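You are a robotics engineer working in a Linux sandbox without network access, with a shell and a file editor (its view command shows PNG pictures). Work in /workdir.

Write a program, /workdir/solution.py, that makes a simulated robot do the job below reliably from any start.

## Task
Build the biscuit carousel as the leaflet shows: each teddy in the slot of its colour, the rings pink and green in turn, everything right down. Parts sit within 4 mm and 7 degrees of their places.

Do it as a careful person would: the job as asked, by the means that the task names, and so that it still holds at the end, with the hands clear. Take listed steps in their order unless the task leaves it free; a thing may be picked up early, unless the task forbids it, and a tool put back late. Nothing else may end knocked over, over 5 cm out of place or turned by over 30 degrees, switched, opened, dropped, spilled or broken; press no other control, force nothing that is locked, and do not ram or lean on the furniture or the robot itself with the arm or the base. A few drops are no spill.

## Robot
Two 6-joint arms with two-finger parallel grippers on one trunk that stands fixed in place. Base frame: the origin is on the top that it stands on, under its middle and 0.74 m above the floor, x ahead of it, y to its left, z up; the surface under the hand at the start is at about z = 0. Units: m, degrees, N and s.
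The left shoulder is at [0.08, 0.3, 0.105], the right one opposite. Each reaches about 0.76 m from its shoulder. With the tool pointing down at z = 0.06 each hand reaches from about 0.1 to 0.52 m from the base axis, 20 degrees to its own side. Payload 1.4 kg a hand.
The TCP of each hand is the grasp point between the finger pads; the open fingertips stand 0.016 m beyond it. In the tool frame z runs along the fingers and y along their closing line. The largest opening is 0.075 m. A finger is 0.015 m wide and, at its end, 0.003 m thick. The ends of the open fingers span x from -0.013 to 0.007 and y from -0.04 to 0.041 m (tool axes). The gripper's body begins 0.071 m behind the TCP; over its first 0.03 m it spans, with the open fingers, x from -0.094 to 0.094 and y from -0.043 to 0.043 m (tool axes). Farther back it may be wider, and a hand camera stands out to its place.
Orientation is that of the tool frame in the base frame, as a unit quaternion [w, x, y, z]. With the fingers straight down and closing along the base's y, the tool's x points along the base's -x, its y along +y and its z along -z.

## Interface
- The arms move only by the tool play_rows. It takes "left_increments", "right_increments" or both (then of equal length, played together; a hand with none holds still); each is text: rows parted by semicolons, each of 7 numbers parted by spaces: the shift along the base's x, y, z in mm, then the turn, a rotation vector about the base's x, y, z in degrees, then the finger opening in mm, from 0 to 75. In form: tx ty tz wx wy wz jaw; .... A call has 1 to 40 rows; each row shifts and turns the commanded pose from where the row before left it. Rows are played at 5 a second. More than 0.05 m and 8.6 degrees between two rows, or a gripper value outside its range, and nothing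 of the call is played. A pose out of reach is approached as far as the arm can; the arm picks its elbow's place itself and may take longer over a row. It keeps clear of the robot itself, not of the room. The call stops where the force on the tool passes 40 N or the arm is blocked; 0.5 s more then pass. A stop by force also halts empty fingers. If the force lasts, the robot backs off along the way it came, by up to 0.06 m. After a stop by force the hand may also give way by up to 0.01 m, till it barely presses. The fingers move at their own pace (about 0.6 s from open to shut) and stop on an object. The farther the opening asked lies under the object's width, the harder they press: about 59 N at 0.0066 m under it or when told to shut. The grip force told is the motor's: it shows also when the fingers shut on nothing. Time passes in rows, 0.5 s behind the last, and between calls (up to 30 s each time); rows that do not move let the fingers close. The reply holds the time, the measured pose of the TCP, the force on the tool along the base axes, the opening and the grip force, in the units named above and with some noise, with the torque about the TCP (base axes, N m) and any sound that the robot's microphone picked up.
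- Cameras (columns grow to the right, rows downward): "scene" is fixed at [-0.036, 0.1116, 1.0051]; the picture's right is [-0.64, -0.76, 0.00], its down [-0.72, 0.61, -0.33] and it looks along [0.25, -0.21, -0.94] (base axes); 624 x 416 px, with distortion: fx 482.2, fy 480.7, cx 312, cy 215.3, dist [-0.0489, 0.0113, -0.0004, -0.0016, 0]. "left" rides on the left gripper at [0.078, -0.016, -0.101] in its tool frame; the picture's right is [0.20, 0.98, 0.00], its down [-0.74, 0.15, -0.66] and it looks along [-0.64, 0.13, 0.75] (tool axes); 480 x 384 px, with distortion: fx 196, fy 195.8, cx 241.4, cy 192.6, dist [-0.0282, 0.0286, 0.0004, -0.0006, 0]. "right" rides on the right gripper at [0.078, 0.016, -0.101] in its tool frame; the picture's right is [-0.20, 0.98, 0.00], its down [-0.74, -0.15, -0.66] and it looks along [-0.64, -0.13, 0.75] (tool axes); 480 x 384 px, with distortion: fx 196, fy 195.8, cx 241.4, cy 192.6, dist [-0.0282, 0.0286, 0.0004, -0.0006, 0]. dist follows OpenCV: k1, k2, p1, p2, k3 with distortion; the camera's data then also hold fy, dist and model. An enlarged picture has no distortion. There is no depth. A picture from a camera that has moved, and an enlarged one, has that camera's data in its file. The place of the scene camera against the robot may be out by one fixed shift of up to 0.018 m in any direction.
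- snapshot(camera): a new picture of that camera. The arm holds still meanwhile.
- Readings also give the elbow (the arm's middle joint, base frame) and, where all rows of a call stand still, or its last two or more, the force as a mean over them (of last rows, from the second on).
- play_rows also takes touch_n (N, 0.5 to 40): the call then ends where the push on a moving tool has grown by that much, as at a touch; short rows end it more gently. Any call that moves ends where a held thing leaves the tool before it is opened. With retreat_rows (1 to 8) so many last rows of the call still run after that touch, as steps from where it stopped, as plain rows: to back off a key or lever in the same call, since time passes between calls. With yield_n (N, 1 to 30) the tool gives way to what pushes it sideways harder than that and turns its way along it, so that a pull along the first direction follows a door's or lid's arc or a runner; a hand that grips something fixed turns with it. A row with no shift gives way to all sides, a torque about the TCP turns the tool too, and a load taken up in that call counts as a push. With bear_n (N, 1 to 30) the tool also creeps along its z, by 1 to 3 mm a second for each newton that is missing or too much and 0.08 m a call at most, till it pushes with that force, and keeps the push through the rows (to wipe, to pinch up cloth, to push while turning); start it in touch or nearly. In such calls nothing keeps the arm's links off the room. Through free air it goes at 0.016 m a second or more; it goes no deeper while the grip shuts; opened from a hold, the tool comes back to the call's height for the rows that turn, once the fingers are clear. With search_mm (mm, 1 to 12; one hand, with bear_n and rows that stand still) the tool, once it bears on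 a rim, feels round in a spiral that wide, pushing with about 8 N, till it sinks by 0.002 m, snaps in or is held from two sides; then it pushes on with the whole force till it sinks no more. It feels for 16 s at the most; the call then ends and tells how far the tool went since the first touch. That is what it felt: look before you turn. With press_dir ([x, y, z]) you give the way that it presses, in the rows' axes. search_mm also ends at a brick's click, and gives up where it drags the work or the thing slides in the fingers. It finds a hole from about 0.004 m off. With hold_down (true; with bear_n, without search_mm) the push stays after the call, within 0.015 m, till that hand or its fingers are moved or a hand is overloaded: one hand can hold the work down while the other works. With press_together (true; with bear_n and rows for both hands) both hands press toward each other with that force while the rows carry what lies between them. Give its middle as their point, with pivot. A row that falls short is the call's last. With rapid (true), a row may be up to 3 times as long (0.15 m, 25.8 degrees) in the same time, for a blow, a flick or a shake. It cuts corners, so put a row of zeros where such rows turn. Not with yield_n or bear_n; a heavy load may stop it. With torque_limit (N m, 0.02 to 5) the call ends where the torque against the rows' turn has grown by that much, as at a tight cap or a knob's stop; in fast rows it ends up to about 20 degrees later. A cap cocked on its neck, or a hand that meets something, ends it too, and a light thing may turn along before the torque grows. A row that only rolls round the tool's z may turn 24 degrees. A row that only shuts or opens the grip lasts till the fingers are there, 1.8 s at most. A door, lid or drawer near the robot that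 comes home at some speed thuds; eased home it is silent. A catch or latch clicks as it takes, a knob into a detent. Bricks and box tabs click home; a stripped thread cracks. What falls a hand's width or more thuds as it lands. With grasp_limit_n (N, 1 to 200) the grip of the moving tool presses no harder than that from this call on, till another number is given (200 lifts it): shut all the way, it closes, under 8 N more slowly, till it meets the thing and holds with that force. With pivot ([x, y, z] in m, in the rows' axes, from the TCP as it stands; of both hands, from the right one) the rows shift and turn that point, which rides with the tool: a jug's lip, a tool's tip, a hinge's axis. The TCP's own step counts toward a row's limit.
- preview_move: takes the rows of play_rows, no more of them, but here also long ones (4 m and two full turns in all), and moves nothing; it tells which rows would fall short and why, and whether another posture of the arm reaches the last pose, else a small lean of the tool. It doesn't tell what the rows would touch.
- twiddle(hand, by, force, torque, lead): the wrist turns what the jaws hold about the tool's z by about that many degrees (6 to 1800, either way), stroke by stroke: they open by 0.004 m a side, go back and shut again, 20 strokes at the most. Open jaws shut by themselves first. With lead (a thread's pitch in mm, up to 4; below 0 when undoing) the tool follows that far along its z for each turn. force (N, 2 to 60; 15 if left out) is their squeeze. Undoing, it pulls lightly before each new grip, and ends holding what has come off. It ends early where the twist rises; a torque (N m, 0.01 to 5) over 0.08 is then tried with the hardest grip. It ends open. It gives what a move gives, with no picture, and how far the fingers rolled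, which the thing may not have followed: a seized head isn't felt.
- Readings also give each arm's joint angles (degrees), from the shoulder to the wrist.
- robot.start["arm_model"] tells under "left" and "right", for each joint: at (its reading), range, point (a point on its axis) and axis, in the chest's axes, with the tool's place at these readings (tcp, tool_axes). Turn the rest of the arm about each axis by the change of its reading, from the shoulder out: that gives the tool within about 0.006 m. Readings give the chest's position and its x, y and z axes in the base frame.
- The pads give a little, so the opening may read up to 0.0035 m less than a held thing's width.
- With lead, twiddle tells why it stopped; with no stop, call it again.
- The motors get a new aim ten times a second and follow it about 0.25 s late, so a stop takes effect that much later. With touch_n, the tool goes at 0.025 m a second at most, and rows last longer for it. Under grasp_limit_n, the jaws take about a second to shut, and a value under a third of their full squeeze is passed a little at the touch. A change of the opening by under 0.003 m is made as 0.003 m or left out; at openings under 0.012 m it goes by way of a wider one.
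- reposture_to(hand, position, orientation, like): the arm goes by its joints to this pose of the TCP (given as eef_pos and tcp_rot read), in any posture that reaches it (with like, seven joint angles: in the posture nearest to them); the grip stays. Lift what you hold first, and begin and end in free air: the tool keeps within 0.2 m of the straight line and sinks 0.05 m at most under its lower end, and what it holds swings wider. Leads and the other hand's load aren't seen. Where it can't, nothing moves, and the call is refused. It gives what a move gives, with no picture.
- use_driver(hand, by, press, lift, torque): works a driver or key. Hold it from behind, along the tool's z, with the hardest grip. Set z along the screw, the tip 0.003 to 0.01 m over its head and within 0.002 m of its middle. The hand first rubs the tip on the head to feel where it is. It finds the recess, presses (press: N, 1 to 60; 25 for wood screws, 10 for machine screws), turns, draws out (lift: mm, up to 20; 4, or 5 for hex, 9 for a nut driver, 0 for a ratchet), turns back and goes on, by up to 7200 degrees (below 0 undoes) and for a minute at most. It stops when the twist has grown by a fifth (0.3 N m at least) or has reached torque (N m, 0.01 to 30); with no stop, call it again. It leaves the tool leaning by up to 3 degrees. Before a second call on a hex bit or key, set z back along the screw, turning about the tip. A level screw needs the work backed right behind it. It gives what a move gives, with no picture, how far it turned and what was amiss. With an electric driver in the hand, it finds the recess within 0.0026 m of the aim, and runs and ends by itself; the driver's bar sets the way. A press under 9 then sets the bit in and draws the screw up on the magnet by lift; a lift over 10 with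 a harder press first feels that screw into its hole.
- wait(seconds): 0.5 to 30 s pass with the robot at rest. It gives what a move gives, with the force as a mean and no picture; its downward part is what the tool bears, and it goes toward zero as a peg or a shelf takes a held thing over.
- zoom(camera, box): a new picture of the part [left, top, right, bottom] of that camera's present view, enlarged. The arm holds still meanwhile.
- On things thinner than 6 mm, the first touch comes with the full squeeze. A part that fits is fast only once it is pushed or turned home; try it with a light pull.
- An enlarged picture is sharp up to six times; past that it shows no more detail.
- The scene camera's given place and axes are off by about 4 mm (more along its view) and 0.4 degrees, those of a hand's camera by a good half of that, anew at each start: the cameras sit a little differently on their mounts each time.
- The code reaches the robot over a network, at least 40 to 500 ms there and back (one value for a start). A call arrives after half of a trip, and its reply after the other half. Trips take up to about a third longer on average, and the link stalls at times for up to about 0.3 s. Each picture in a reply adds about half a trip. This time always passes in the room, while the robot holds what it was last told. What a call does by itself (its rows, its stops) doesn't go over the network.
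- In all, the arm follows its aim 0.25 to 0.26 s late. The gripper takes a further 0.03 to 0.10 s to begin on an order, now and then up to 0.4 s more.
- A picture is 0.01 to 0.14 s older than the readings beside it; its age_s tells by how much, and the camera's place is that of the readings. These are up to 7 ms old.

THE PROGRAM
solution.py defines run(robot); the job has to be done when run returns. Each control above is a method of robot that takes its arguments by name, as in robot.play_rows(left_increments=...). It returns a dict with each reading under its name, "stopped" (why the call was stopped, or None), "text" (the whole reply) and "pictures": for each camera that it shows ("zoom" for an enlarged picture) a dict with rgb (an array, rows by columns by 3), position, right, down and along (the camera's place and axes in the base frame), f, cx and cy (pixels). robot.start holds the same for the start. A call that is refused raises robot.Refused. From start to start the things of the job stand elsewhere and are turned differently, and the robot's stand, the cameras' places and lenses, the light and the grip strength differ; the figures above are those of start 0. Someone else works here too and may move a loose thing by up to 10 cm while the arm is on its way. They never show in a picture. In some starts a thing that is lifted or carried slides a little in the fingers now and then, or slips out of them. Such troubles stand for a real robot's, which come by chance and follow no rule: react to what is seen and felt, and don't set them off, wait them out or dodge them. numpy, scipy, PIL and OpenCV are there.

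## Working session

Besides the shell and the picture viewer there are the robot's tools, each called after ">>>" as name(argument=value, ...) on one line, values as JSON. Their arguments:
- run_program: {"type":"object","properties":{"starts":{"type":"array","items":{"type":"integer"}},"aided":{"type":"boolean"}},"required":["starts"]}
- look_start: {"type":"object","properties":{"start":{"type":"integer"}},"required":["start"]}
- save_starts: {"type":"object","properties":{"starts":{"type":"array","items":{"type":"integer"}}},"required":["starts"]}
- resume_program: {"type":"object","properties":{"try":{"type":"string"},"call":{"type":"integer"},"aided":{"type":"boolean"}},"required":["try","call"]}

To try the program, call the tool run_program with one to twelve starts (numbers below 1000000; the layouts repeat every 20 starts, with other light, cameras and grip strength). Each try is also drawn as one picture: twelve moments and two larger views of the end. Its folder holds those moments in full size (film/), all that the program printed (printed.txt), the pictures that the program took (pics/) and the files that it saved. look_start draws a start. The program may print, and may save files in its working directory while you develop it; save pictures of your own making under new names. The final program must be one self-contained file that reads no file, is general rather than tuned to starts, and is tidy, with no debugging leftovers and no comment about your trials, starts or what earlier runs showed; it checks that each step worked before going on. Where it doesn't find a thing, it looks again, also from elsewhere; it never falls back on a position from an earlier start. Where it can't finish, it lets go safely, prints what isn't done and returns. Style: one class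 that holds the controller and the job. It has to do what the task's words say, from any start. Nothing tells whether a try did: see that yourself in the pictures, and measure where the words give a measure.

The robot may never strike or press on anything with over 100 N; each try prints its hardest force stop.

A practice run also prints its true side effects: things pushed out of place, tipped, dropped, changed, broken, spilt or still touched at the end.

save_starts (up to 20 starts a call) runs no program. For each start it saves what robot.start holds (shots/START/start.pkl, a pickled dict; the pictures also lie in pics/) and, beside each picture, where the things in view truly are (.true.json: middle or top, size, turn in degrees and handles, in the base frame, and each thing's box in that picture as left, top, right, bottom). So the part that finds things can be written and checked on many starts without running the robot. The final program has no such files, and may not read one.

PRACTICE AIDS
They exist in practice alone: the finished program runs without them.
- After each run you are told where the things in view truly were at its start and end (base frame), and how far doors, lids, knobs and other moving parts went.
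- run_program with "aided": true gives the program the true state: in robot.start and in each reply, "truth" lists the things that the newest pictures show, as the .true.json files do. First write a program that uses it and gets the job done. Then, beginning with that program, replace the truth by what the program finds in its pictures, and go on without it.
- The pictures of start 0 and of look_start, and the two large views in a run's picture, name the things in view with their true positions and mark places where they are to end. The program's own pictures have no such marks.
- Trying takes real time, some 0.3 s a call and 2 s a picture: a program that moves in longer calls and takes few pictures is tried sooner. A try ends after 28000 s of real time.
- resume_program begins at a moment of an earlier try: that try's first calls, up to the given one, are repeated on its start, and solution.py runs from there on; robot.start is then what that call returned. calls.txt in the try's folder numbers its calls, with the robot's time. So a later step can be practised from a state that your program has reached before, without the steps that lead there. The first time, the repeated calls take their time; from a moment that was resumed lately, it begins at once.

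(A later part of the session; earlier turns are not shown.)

```bash
cd /workdir; cat harness.py dv.py sim.py lay.py; ls runs; ls shots | head -30
```

```text
"""dev harness: logs robot calls and views"""
import pickle, time, traceback, glob, numpy as np, cv2
import carousel as C, dv
from carousel import *
from dv import show
class Logged:
    def __init__(s,robot): s.r=robot; s.start=robot.start; s.Refused=robot.Refused; s.log=[]; s.t=0; s.n=0; s.truth=None; s.last={}
    def __getattr__(s,name):
        f=getattr(s.r,name)
        def g(**kw):
            r=f(**kw); s.n+=1; s.t=r.get('time_s',s.t); s.truth=r.get('truth',s.truth)
            if name!='zoom': s.last=r
            if r.get('stopped'): print('   STOPPED',r['stopped'])
            for line in r['text'].split('\n'):
                if 'sound' in line.lower() or 'heard' in line.lower(): print('   SOUND',line[:200])
            for k in r:
                if 'reach' in k and name=='play_rows': print('   SHORT',k,r[k])
            s.log.append(dict(name=name,kw=kw,r={k:v for k,v in r.items() if k!='pictures'})); return r
        return g
def brief(ts): return [(t.kind,t.colour,t.pose.copy()) for t in ts if t.kind not in('fixture','gripper','limb')]
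class Dev(C.CarouselBuilder):
    def __init__(s,robot,resume=None):
        if resume:
            st=pickle.load(open(glob.glob('/workdir/runs/%s*/state_%d.pkl'%resume)[0],'rb')); start=st.pop('start0'); s.__dict__.update(st); s.robot=Logged(robot); s.robot.n=resume[1]; s.robot.start=start
            for t in s.things():
                if t.kind!='fixture': t.shape=shape_of(t.kind,t.colour)
            for a,b in zip(s.seats,[x for y in leaflet_steps() for x in y]): a.pose,a.depth=b.pose,b.depth
        else: super().__init__(Logged(robot))
        s.views=[]; s.moves=[]; s.t0=time.time(); s.tag=''
        fit0=C.fit
        def fit(views,things,freedoms,others=(),*a,**k):
            r=fit0(views,things,freedoms,others,*a,**k); s.lastfit=(views,things,others,r); return r
        C.fit=fit
    def say(s,*a): print('[%d t%.0f]'%(s.robot.n,s.robot.t),*a,flush=True)
    def checkpoint(s):
        st={k:v for k,v in s.__dict__.items() if k not in('robot','views','moves','lastfit')}; st['start0']=s.robot.start
        pickle.dump(st,open('state_%d.pkl'%s.robot.n,'wb')); s.say('checkpoint')
    def play(s,arm,path,opening=None,**kw):
        q0=arm.joints; l0=arm.solve(arm.command)-q0
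        try: super().play(arm,path,opening,**kw)
        finally: s.moves.append(dict(n=s.robot.n,arm=arm.name,q0=q0,l0=l0,path=np.array(path),q=arm.joints,kw=kw))
    def glide(s,arm,goal,speed=8,**kw):
        a=arm.tool; super().glide(arm,goal,speed,**kw)
        if arm.load and speed<8: s.say('  glide',(goal[:3,3]-a[:3,3]).round(1),'miss',(apply(arm.tool,arm.load_pose[:3,3])-apply(goal,arm.load_pose[:3,3])).round(1),'F',s.robot.last[arm.name+'_force'])
    def look(s,arm,centre,radius):
        view=super().look(arm,centre,radius)
        view.rec=dict(n=s.robot.n,arm=arm.name,tag=s.tag,pose=view.pose,f=view.focal,c=view.middle,rgb=cv2.imencode('.png',view.rgb)[1],joints=arm.joints,slack=arm.slack,centre=centre,radius=radius,
            errors=arm.errors,tools=[(a.tool,a.width) for a in s.arms],things=brief(s.things()),racks=[(r.pose,r.shape.blocks[0]) for r in s.racks],truth=s.robot.truth)
        s.views.append(view.rec); return view
    def true(s,thing):
        T=[t for t in s.robot.truth or [] if thing.kind in t['name']]
        if not T: return ''
        t=min(T,key=lambda t:length(np.array(t['centre'])*1000-thing.centre)); return 'TRUE %s yaw %s tilt %s'%(np.array(t['centre'])*1000,t['yaw'],t['tilt'])
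    def locate(s,part,views):
        was=part.pose; s.best=0
        try: super().locate(part,views)
        finally:
            s.say(' locate v%d'%(len(s.views)-1),'like %.2f'%s.best,part.centre.round(1),'moved',show(inverse(was)@part.pose),s.true(part)); views[-1].rec['fitted']=(views[-1].pose,brief([part]))
    def settle_part(s,*a):
        r=super().settle_part(*a); s.best=max(getattr(s,'best',0),r); s.likes=getattr(s,'likes',{}); a[0].like=r; return r
    def take_stock(s,view,*a):
        n=len(s.loose); super().take_stock(view,*a); s.say('stock v%d'%(len(s.views)-1),*['%s %.2f %s;'%(p,p.like,p.foot.round()) for p in s.loose[n:]]); view.rec['fitted']=(view.pose,brief(s.loose[n:]))
    def sight(s,seat,part,arm,doubt):
        was=part.pose; r=super().sight(seat,part,arm,doubt); views,things,others,res=s.lastfit
        for v in views: v.rec['fitted']=(v.pose,brief(things))
        s.say(' sight v%d'%(len(s.views)-2),'shares %.2f/%d %.2f/%d'%(r[1],res.expected[things[0]],r[2],res.expected[things[1]]),'part',show(inverse(doubt.frame)@part.pose@inverse(was)@doubt.frame),'base',show(inverse(s.base.pose)@r[0]),s.true(part)); return r
    def pick(s,p):
        s.say('PLAN',p.seat,p.arm.name,'cost %.0f tilt %.0f width %d short %d'%(p.cost,angle(p.grasp[:3,2],-Z),p.width,p.short)); s.tag=str(p.seat); super().pick(p); s.say(' held width %.1f force %s'%(p.arm.width,s.robot.last[p.arm.name+'_grasp_force']))
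    def inspect(s,*a):
        r=super().inspect(*a); s.say(' INSPECT',np.round(r,1)); return r
    def save(s): pickle.dump(dict(start=s.robot.start,log=s.robot.log,views=s.views,moves=s.moves,errors=[a.errors for a in s.arms]),open('log.pkl','wb'))
_init=C.View.__init__
def init(self,picture,*a,**k): _init(self,picture,*a,**k); self.rgb=picture['rgb']
C.View.__init__=init
def main(robot,f,resume=None,cls=Dev):
    d=cls(robot,resume)
    try: f(d)
    except Exception: print(traceback.format_exc()[-1500:])
    finally: d.say('real %.0f s'%(time.time()-d.t0)); d.save()
"""dev drawing helpers for carousel views"""
import numpy as np, cv2, pickle
import carousel as C
from mont import montage
np.set_printoptions(precision=2,suppress=True,linewidth=170)
def picpose(p):
    R=np.c_[p['right'],p['down'],p['along']]; u,_,v=np.linalg.svd(R); return C.pose(np.array(p['position'])*1000,u@v)
def overlay(view,things,others=(),up=1,crop=None,gamma=0.7,match=True):
    im=(255*(np.clip(view.colours,0,255)/255.)**gamma).astype(np.uint8)
    im=cv2.resize(im,None,fx=up,fy=up,interpolation=cv2.INTER_CUBIC)
    for t in things:
        P,n,pa=view.edges(t,[*things,*others,*view.robot])
        if not len(P): continue
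        uv=view.project(C.apply(t.pose,P)); sc=view.scale(t.centre); off,found=view.match(uv,n,pa,max(2,0.8*sc)); noise=np.hypot(0.4,0.2*sc)
        for u,o,f in zip(uv,off,found):
            col=(0,255,255) if (f and abs(o)<2.5*noise) or not match else (255,0,0)
            q=(u+0.5)*up-0.5; cv2.circle(im,(int(q[0]*16),int(q[1]*16)),14,col,-1,cv2.LINE_AA,4)
    if crop is not None:
        c=((view.project(crop[0])+0.5)*up).astype(int); r=crop[1]
        im=cv2.copyMakeBorder(im,r,r,r,r,cv2.BORDER_CONSTANT); c=np.clip(c,0,view.size*up).astype(int); im=im[c[1]:c[1]+2*r,c[0]:c[0]+2*r]
    return im
def show(T): v=C.to_twist(T); return np.r_[v[:3],np.degrees(v[3:])].round(1)
def load(run):
    import glob
    return pickle.load(open(glob.glob(f'/workdir/runs/{run}*/log.pkl')[0],'rb'))
def mkview(L,k,robot=True):
    v=L['views'][k]; rgb=cv2.imdecode(v['rgb'],1)
    view=C.View(dict(rgb=rgb,f=v['f'],cx=v['c'][0],cy=v['c'][1]),v['pose']); view.rgb=rgb
    if robot:
        for name,(tool,w) in zip(('left','right'),v['tools']): view.robot+=C.Arm(name,L['start']).bodies(tool,w)
    return view
def raw(L,ks,cols=4,scale=1,name='m'):
    ks=[k for k in ks if k<len(L['views'])]
    montage([cv2.imdecode(L['views'][k]['rgb'],1) for k in ks],cols,name,['%d n%d %s %s'%(k,L['views'][k]['n'],L['views'][k]['arm'][0],L['views'][k]['tag']) for k in ks],scale)
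def fitted(run,ks,cols=3,up=1,name='m',dots=True):
    L=load(run) if isinstance(run,str) else run; ims=[]; ks=[k for k in ks if k<len(L['views'])]
    for k in ks:
        r=L['views'][k]; v=mkview(L,k); P,T=r.get('fitted',(v.pose,[])); v.pose=P; T=[C.Thing(*t) for t in T]
        others=[o for o in (C.Thing(*t) for t in r['things']) if not any(o.kind==t.kind and C.length(o.centre-t.centre)<15 for t in T)]
        ims.append(overlay(v,T if dots else [],others,up=up)[::-1,::-1])
    montage(ims,cols,name,['%d n%d %s'%(k,L['views'][k]['n'],L['views'][k]['arm'][0]) for k in ks])
"""kinematic dry run of planning and routes, no vision"""
import sys,pickle,time,traceback
from dv import *
from carousel import *
import lay
class Dry(CarouselBuilder):
    rows=0
    def play(s,arm,path,opening=None,**kw):
        arm.opening=arm.opening if opening is None else opening
        arm.width=arm.opening or s.w; s.rows+=len(path)+3
        for q in path: assert room_to_turn(q)>-1,('limit',np.degrees(q))
        arm.read(arm.tool_at(path[-1]))
    def look(s,*a): s.rows+=3
    def locate(s,part,views): pass
    def sight(s,seat,part,arm,doubt): s.rows+=6; return s.base.pose,1,1
    def pick(s,p): s.p=p; s.w=p.width; super().pick(p)
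    def take_post(s,w,p): s.post=super().take_post(w,p); return s.post
    def park(s,arm): s.parks+=1; return super().park(arm)
def make(n,cls=Dry):
    start=pickle.load(open(f'shots/{n}/start.pkl','rb')); d=cls(type('R',(),dict(start=start))); t=lay.truth(n); rng=np.random.default_rng(n)
    c,yaw,_=t['carousel base'][0]; d.base=Thing('base','white',shift(*c[:2])@turn(Z,yaw+90)); P=[]
    srt=lambda k:sorted(t[k],key=lambda a:a[0][1])
    for (c,yaw,_),col in zip(srt('carousel teddy'),rng.permutation(SLOT_COLOURS)): P.append(Thing('teddy',str(col),shift(*c[:2],10)@turn(Z,yaw)))
    for c,yaw,_ in srt('striped sugar pole'): P.append(Thing('pole','red',shift(*c[:2],8)))
    c=srt('striped sugar pole')[0][0]; P.append(Thing('heart','pink',shift(c[0],c[1]-52,10)@turn(Z,90)))
    c,yaw,_=srt('meringue')[-1]; F=shift(*c[:2],4)@turn(Z,yaw+90)
    P+=[Thing('meringue','pale',F@shift(y=-50*k)) for k in range(4)]+[Thing('roof','pink',F@shift(125,-75))]
    R=[c for c,_,_ in t['ring biscuit']]
    while len(R)<5:
        c=np.array([rng.uniform(130,300),d.base.foot[1]+rng.uniform(150,400),8])
        if min(length(c-r) for r in R)>70 and length(c[:2]-(60,300))>130: R.append(c)
    for c,col in zip(R,rng.permutation(['pink']*3+['green']*2)): P.append(Thing('ring',str(col),shift(*c[:2],c[2]-8)))
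    d.loose=P; d.racks=[r for p in P for r in d.rack_under(p)]; d.parks=0; d.rise(); d.surveyed=True
    return d
def azt(T): z=T[:3,2]; return '%d/%d'%(heading(-T[:3,0]+z*(1,1,0)),angle(z,-Z))
if __name__=='__main__':
  for n in eval(sys.argv[1]):
    d=make(n); out=[]; t0=time.time()
    for step in d.steps:
        for seat in d.ordered(step):
            try:
                d.fill(seat); p=d.p; out.append('%s%s:%.0f(%d%s)%s'%(seat.kind[0],p.arm.name[0].upper(),p.cost,angle(p.grasp[:3,2],-Z),'+%d'%p.short if p.short else '','!' if d.post is None else ''))
            except (Trouble,AssertionError) as e:
                out.append('[%s %s]'%(seat,e))
                for a in d.arms: a.load=None; a.read(a.tool_at(a.joints_for(d.tucked(a,0))))
                if not seat.part:
                    part=[p for p in d.loose if (p.kind,p.colour)==(seat.kind,seat.colour)][0]; d.loose.remove(part); seat.part=part; part.pose=d.base.pose@seat.pose
    print(n,*out,'| sim %.0fs cpu %.0fs parks %d'%(d.rows/5,time.time()-t0,d.parks),flush=True)
import json,glob,numpy as np
def truth(s):
    T={}
    for f in glob.glob(f'/workdir/shots/{s}/pics/*.true.json'):
        for t in json.load(open(f))['things']: T[t['name'],tuple(np.round(t['centre'],2))]=t
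    out={}
    for (n,_),t in T.items(): out.setdefault(n,[]).append((np.array(t['centre'])*1000,t['yaw'],t['tilt']))
    return out
if __name__=='__main__':
    for s in range(20):
        t=truth(s); print(s,*['%s:%s'%(n.split()[-1][:4],' '.join('%d,%d'%tuple(c[:2])+('/%d/t%d'%(c[2],ti) if 'ring' in n else '') for c,y,ti in sorted(v,key=lambda a:a[0][1]))) for n,v in sorted(t.items())])
002_start1
003_start0
004_start0
005_start5
006_start12
006_start4
007_start4
008_start4
009_start4
010_start4
011_start4
012_start4
013_start4
014_start4
015_start4
016_start4
017_start4
018_start4
019_start4
020_start4
021_start4
022_start4
0
1
10
11
12
13
14
15
16
17
18
19
2
3
4
5
6
7
8
9
```

View /workdir/start0/pics/000_scene.png

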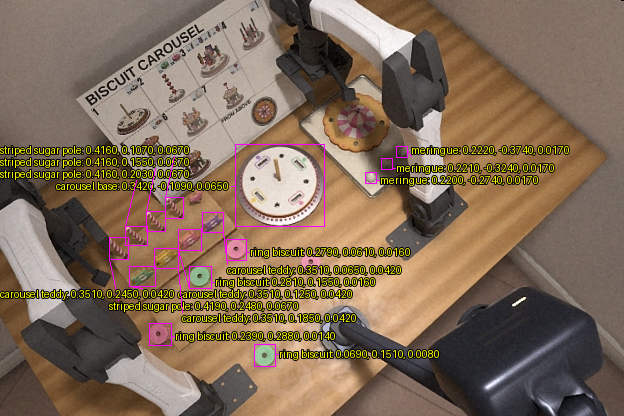

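```bash
cd /workdir; cat runs/018_start4/printed.txt | cut -c1-220 | tail -80; ls runs/018_start4
```

```text
[413 t817]  sight v4 shares 0.83/367 0.78/69 part [ 0.4  0.2  0.3 -0.1 -0.1 -0.1] base [-0.2  0.4 -1.  -0.   0.3  0.1] 
[414 t819]   glide [ 0.6 -0.5  0.2] miss [-1.6  0.  -2.1] F [1.4, 1.9, 0.6]
[415 t821]   glide [ 1.3 -0.2  2.1] miss [-0.7 -2.  -3.7] F [3.7, 2.7, 1.2]
[416 t822]   glide [0.5 1.7 3.6] miss [-0.3 -1.1 -2.6] F [0.1, -0.9, -2.6]
[417 t823]   glide [0.1 0.9 2.5] miss [-0.2  0.3 -1. ] F [0.5, 0.4, -2.5]
[418 t826]   glide [  0.   -0.3 -27. ] miss [0.4 0.  6.2] F [0.4, 0.6, 0.5]
[422 t829]  sight v6 shares 0.92/412 0.75/61 part [-0.5  0.8 -1.6  0.3  0.6 -0.6] base [-1.1  0.8 -0.9  0.2  0.5  0.3] 
[422 t829]  INSPECT [1.  0.9]
[422 t829] checkpoint
[423 t836] PLAN pale meringue right cost 16 tilt 24 width 24 short 0
[426 t844]  locate v8 like 0.70 [ 280.5 -366.7   20.9] moved [ 0.2  2.2  3.8 -0.4 -0.5 -0. ] TRUE [ 275. -367.   17.] yaw -87.0 tilt 0
[428 t847]  locate v9 like 0.66 [ 281.  -368.1   19.3] moved [ 0.7 -1.3 -1.6  0.3 -0.6 -0. ] TRUE [ 275. -367.   17.] yaw -87.0 tilt 0
[432 t855]  held width 20.2 force 10.7
[435 t860]  sight v10 shares 0.56/105 0.89/279 part [ 0.1  0.8  2.9 -4.  -1.8  1.5] base [ 0.5  0.1 -2.   0.6  0.5 -0.9] TRUE [407. -95. 152.] yaw -26.0 tilt 1
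[436 t862]   glide [-0.1  0.2 -7.7] miss [-0.2 -0.7  1.6] F [-0.5, -0.5, -0.5]
[438 t862]  sight v12 shares 0.60/104 0.92/287 part [ 0.9  0.2 -1.2 -0.4 -2.2  0.1] base [-1.1  0.8 -1.6  0.4  0.4 -0.7] TRUE [407. -97. 146.] yaw -27.0 tilt 5
[439 t865]   glide [ 0.   1.5 -4.8] miss [ 0.3  0.6 -0.3] F [-0.3, 0.3, -0.2]
[440 t867]   glide [ -0.3  -0.5 -14.7] miss [1.6 0.1 0.7] F [2.6, 1.8, 1.7]
[444 t870]  sight v14 shares 0.60/134 0.91/292 part [-0.9 -0.7 -1.6  4.5  2.9 -0.2] base [-0.7  1.1 -2.3  0.5  0.3 -0.7] TRUE [405. -95. 129.] yaw -27.0 tilt 0
[444 t870]  INSPECT [1.4 4.7]
[444 t870] checkpoint
[445 t876] PLAN pale meringue right cost 15 tilt 24 width 24 short 0
[447 t883]  locate v16 like 0.61 [ 270.4 -220.2   20.8] moved [-2.7 -4.   7.1  0.3 -0.2 -0. ] TRUE [ 267. -217.   17.] yaw -87.0 tilt 0
[449 t885]  locate v17 like 0.63 [ 270.6 -220.1   20.6] moved [ 0.3  0.2 -0.2  0.1 -0.3  0. ] TRUE [ 267. -217.   17.] yaw -87.0 tilt 0
[452 t892]  held width 18.0 force 9.6
[455 t897]  sight v18 shares 0.36/117 0.92/288 part [ 3.3 -1.6  6.6  3.2  9.9 -2.3] base [-1.3  1.3 -2.3  0.3  0.5 -0.5] TRUE [408. -10. 154.] yaw -112.0 tilt 1
[456 t901]   glide [-1.8  1.8 -6.5] miss [ 0.5  0.3 -1.4] F [2.2, 2.0, 1.3]
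[458 t901]  sight v20 shares 0.34/112 0.91/282 part [ 4.9  1.3  6.2 -1.6  3.   0.9] base [-1.   1.4 -1.6  0.4  0.4 -0.5] TRUE [407.  -8. 146.] yaw -112.0 tilt 10
[459 t904]   glide [ 0.3 -1.6  6.8] miss [ 0.3 -1.2 -1.2] F [2.1, 1.4, 1.5]
[460 t906]   glide [-0.3  1.1  1.2] miss [-0.7 -0.2 -0.4] F [1.1, 0.0, 0.0]
[461 t907]   glide [  0.6   0.3 -14.6] miss [0.4 1.  1.6] F [1.7, 1.4, 1.6]
[465 t910]  sight v22 shares 0.39/116 0.91/258 part [-0.1 -0.9 -3.3  1.6 -9.7  0.5] base [-1.7  0.6 -2.4  0.   0.6 -0.6] TRUE [406. -11. 129.] yaw -113.0 tilt 0
[465 t910]  INSPECT [ 1.1 10.5]
[465 t910] checkpoint
[465 t910] PLAN pale meringue right cost 14 tilt 24 width 24 short 0
[467 t920]  locate v24 like 0.76 [ 274.  -264.1   22. ] moved [ 0.7  5.4  5.3 -0.5 -0.2  0. ] TRUE [ 270. -267.   17.] yaw -87.0 tilt 0
[469 t922]  locate v25 like 0.62 [ 275.1 -266.6   18.9] moved [ 1.4 -2.2 -3.2  0.9 -0.9 -0. ] TRUE [ 270. -267.   17.] yaw -87.0 tilt 0
[472 t929]  held width 19.4 force 9.7
[475 t935]  sight v26 shares 0.67/132 0.91/316 part [-1.3 -1.1  7.6 -1.3 22.6  1. ] base [-0.3  2.  -1.2  0.4  0.2 -0.6] TRUE [323. -95. 153.] yaw 8.0 tilt 1
[476 t941]   glide [-9.1 -1.1 -8.5] miss [-0.4  1.   0.1] F [0.2, 0.1, 1.6]
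[478 t941]  sight v28 shares 0.43/142 0.89/332 part [ 1.   0.1  1.   0.7  2.3 -0.9] base [-1.   1.1 -1.   0.1  0.4 -0.6] TRUE [315. -95. 147.] yaw 6.0 tilt 22
[479 t944]   glide [-0.1 -1.6 -1.4] miss [-1.1  0.6  0.5] F [1.1, 1.8, 0.5]
[480 t945]   glide [ 1.  -0.5 -0.5] miss [ 0.3 -0.8 -2. ] F [-0.2, 0.0, 1.0]
[481 t946]   glide [-0.4  0.8  2. ] miss [-0.3 -2.7 -3.1] F [-1.7, -1.7, -1.4]
[482 t948]   glide [0.2 2.4 3. ] miss [-0.   1.7  1.1] F [0.8, -0.6, -0.1]
[483 t950]   glide [ -0.   -1.5 -16.1] miss [0.4 1.3 1. ] F [1.0, -0.9, 2.0]
[487 t953]  sight v30 shares 0.54/196 0.88/375 part [-2.5  2.7 -0.7  5.5  0.6 -0.3] base [-0.2  2.2 -1.2  0.2  0.2 -2. ] TRUE [318. -93. 129.] yaw 8.0 tilt 0
[487 t953]  INSPECT [1.5 5.3]
[487 t953] checkpoint
[488 t959] PLAN pale meringue right cost 16 tilt 24 width 24 short 0
[490 t963]  locate v32 like 0.74 [ 274.3 -317.7   19.9] moved [-4.2  1.3  5.  -0.1 -0.7  0. ] TRUE [ 272. -317.   17.] yaw -87.0 tilt 0
[492 t965]  locate v33 like 0.85 [ 273.4 -317.6   20.8] moved [-0.5 -0.   0.9 -0.4 -1.6  0. ] TRUE [ 272. -317.   17.] yaw -87.0 tilt 0
[495 t971]  held width 20.2 force 10.4
[498 t977]  sight v34 shares 0.72/87 0.14/318 part [  0.4   2.1  -0.4  -0.7 -11.5  -0.2] base [ 7.1 -5.9 -3.3 -0.4 -1.1 -0.1] TRUE [315. -22. 123.] yaw -84.0 tilt 12
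[499 t981]   glide [12.1  4.8 17.7] miss [-11.2  -4.6 -21.5] F [-4.3, -3.3, 5.5]
[501 t981]  sight v36 shares 0.62/74 0.13/272 part [-2.1  1.  -0.6  1.6  3.6 -1.3] base [ 7.  -6.1 -2.8 -1.3 -1.9  0.9] TRUE [315. -22. 122.] yaw -84.0 tilt 9
[502 t985]   glide [ 5.6  4.4 16.3] miss [ 15.4  13.2 -11.7] F [0.3, 2.1, 7.8]
[503 t987]   glide [-14.  -11.7  12.3] miss [ 14.5  13.7 -12.9] F [-0.5, -0.2, 6.4]
[504 t990]   glide [-13.  -12.4  13.6] miss [ 14.   14.  -13.3] F [-2.1, -1.6, 7.3]
[505 t992]   glide [-12.6 -12.6  13.9] miss [ 13.9  14.1 -13.4] F [-1.1, 0.6, 8.0]
[506 t995]   glide [-12.6 -12.7  -1. ] miss [14.7 14.9 -0.8] F [-2.3, -2.5, 11.0]
   SOUND heard: thud
[510 t998]  sight v38 shares 0.30/110 0.06/259 part [ 7.8  0.5  4.3  6.8 -0.  -1.7] base [ 5.7  0.8 -2.7 -0.1 -0.4 -0.5] TRUE [336.  20. 126.] yaw -44.0 tilt 8
[510 t998]  INSPECT [8. 7.]
[510 t998] checkpoint
[512 t1004] PLAN pink heart left cost 12 tilt 45 width 8 short 0
[515 t1011]  locate v40 like 0.71 [464.8 120.8  44.9] moved [8.3 3.9 5.7 1.2 1.7 2.7] 
[517 t1014]  locate v41 like 0.55 [465.1 110.5  38.7] moved [-9.8 -0.8 -6.2 -0.2 -0.8 -1.7] 
[522 t1022]  held width 7.9 force 23.3
[526 t1028]  sight v42 shares 0.60/242 0.10/321 part [-0.3 -1.   1.7 -0.1 -0.3  0.2] base [-5.   1.6  2.8 -0.5  0.2 -2.1] 
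[527 t1031]   glide [-2.7  2.7 -2.6] miss [-2.   2.3 -3.7] F [-0.6, -0.7, 0.7]
[529 t1031]  sight v44 shares 0.54/246 0.09/337 part [ 0.   0.3  0.6  0.2 -0.6  0.1] base [-2.1  4.3  2.3  0.6  0.5 -0.7] 
[530 t1033]   glide [ 4.9 -2.3  0.7] miss [-1.1  1.7  1.1] F [-0.6, 1.4, -0.8]
[531 t1034]   glide [ 0.9 -1.5 -1.2] miss [-0.7 -0.4 -1.3] F [0.3, -0.4, 0.9]
[532 t1036]   glide [  0.5   0.4 -19.7] miss [-0.3  0.9 -1.5] F [1.5, -1.8, 1.8]
   SOUND heard: thud
[536 t1040]  sight v46 shares 0.02/237 0.10/300 part [-0.1  0.2  0.3  0.4 -0.   0. ] base [-3.7  2.3  2.9 -0.   0.4  1.4] 
[536 t1040]  INSPECT [4.  1.5]
[536 t1040] checkpoint
[536 t1040] real 488 s
calls.txt
film
film.png
log.pkl
pics
printed.txt
solution.py
state_422.pkl
state_444.pkl
state_465.pkl
state_487.pkl
state_510.pkl
state_536.pkl
```

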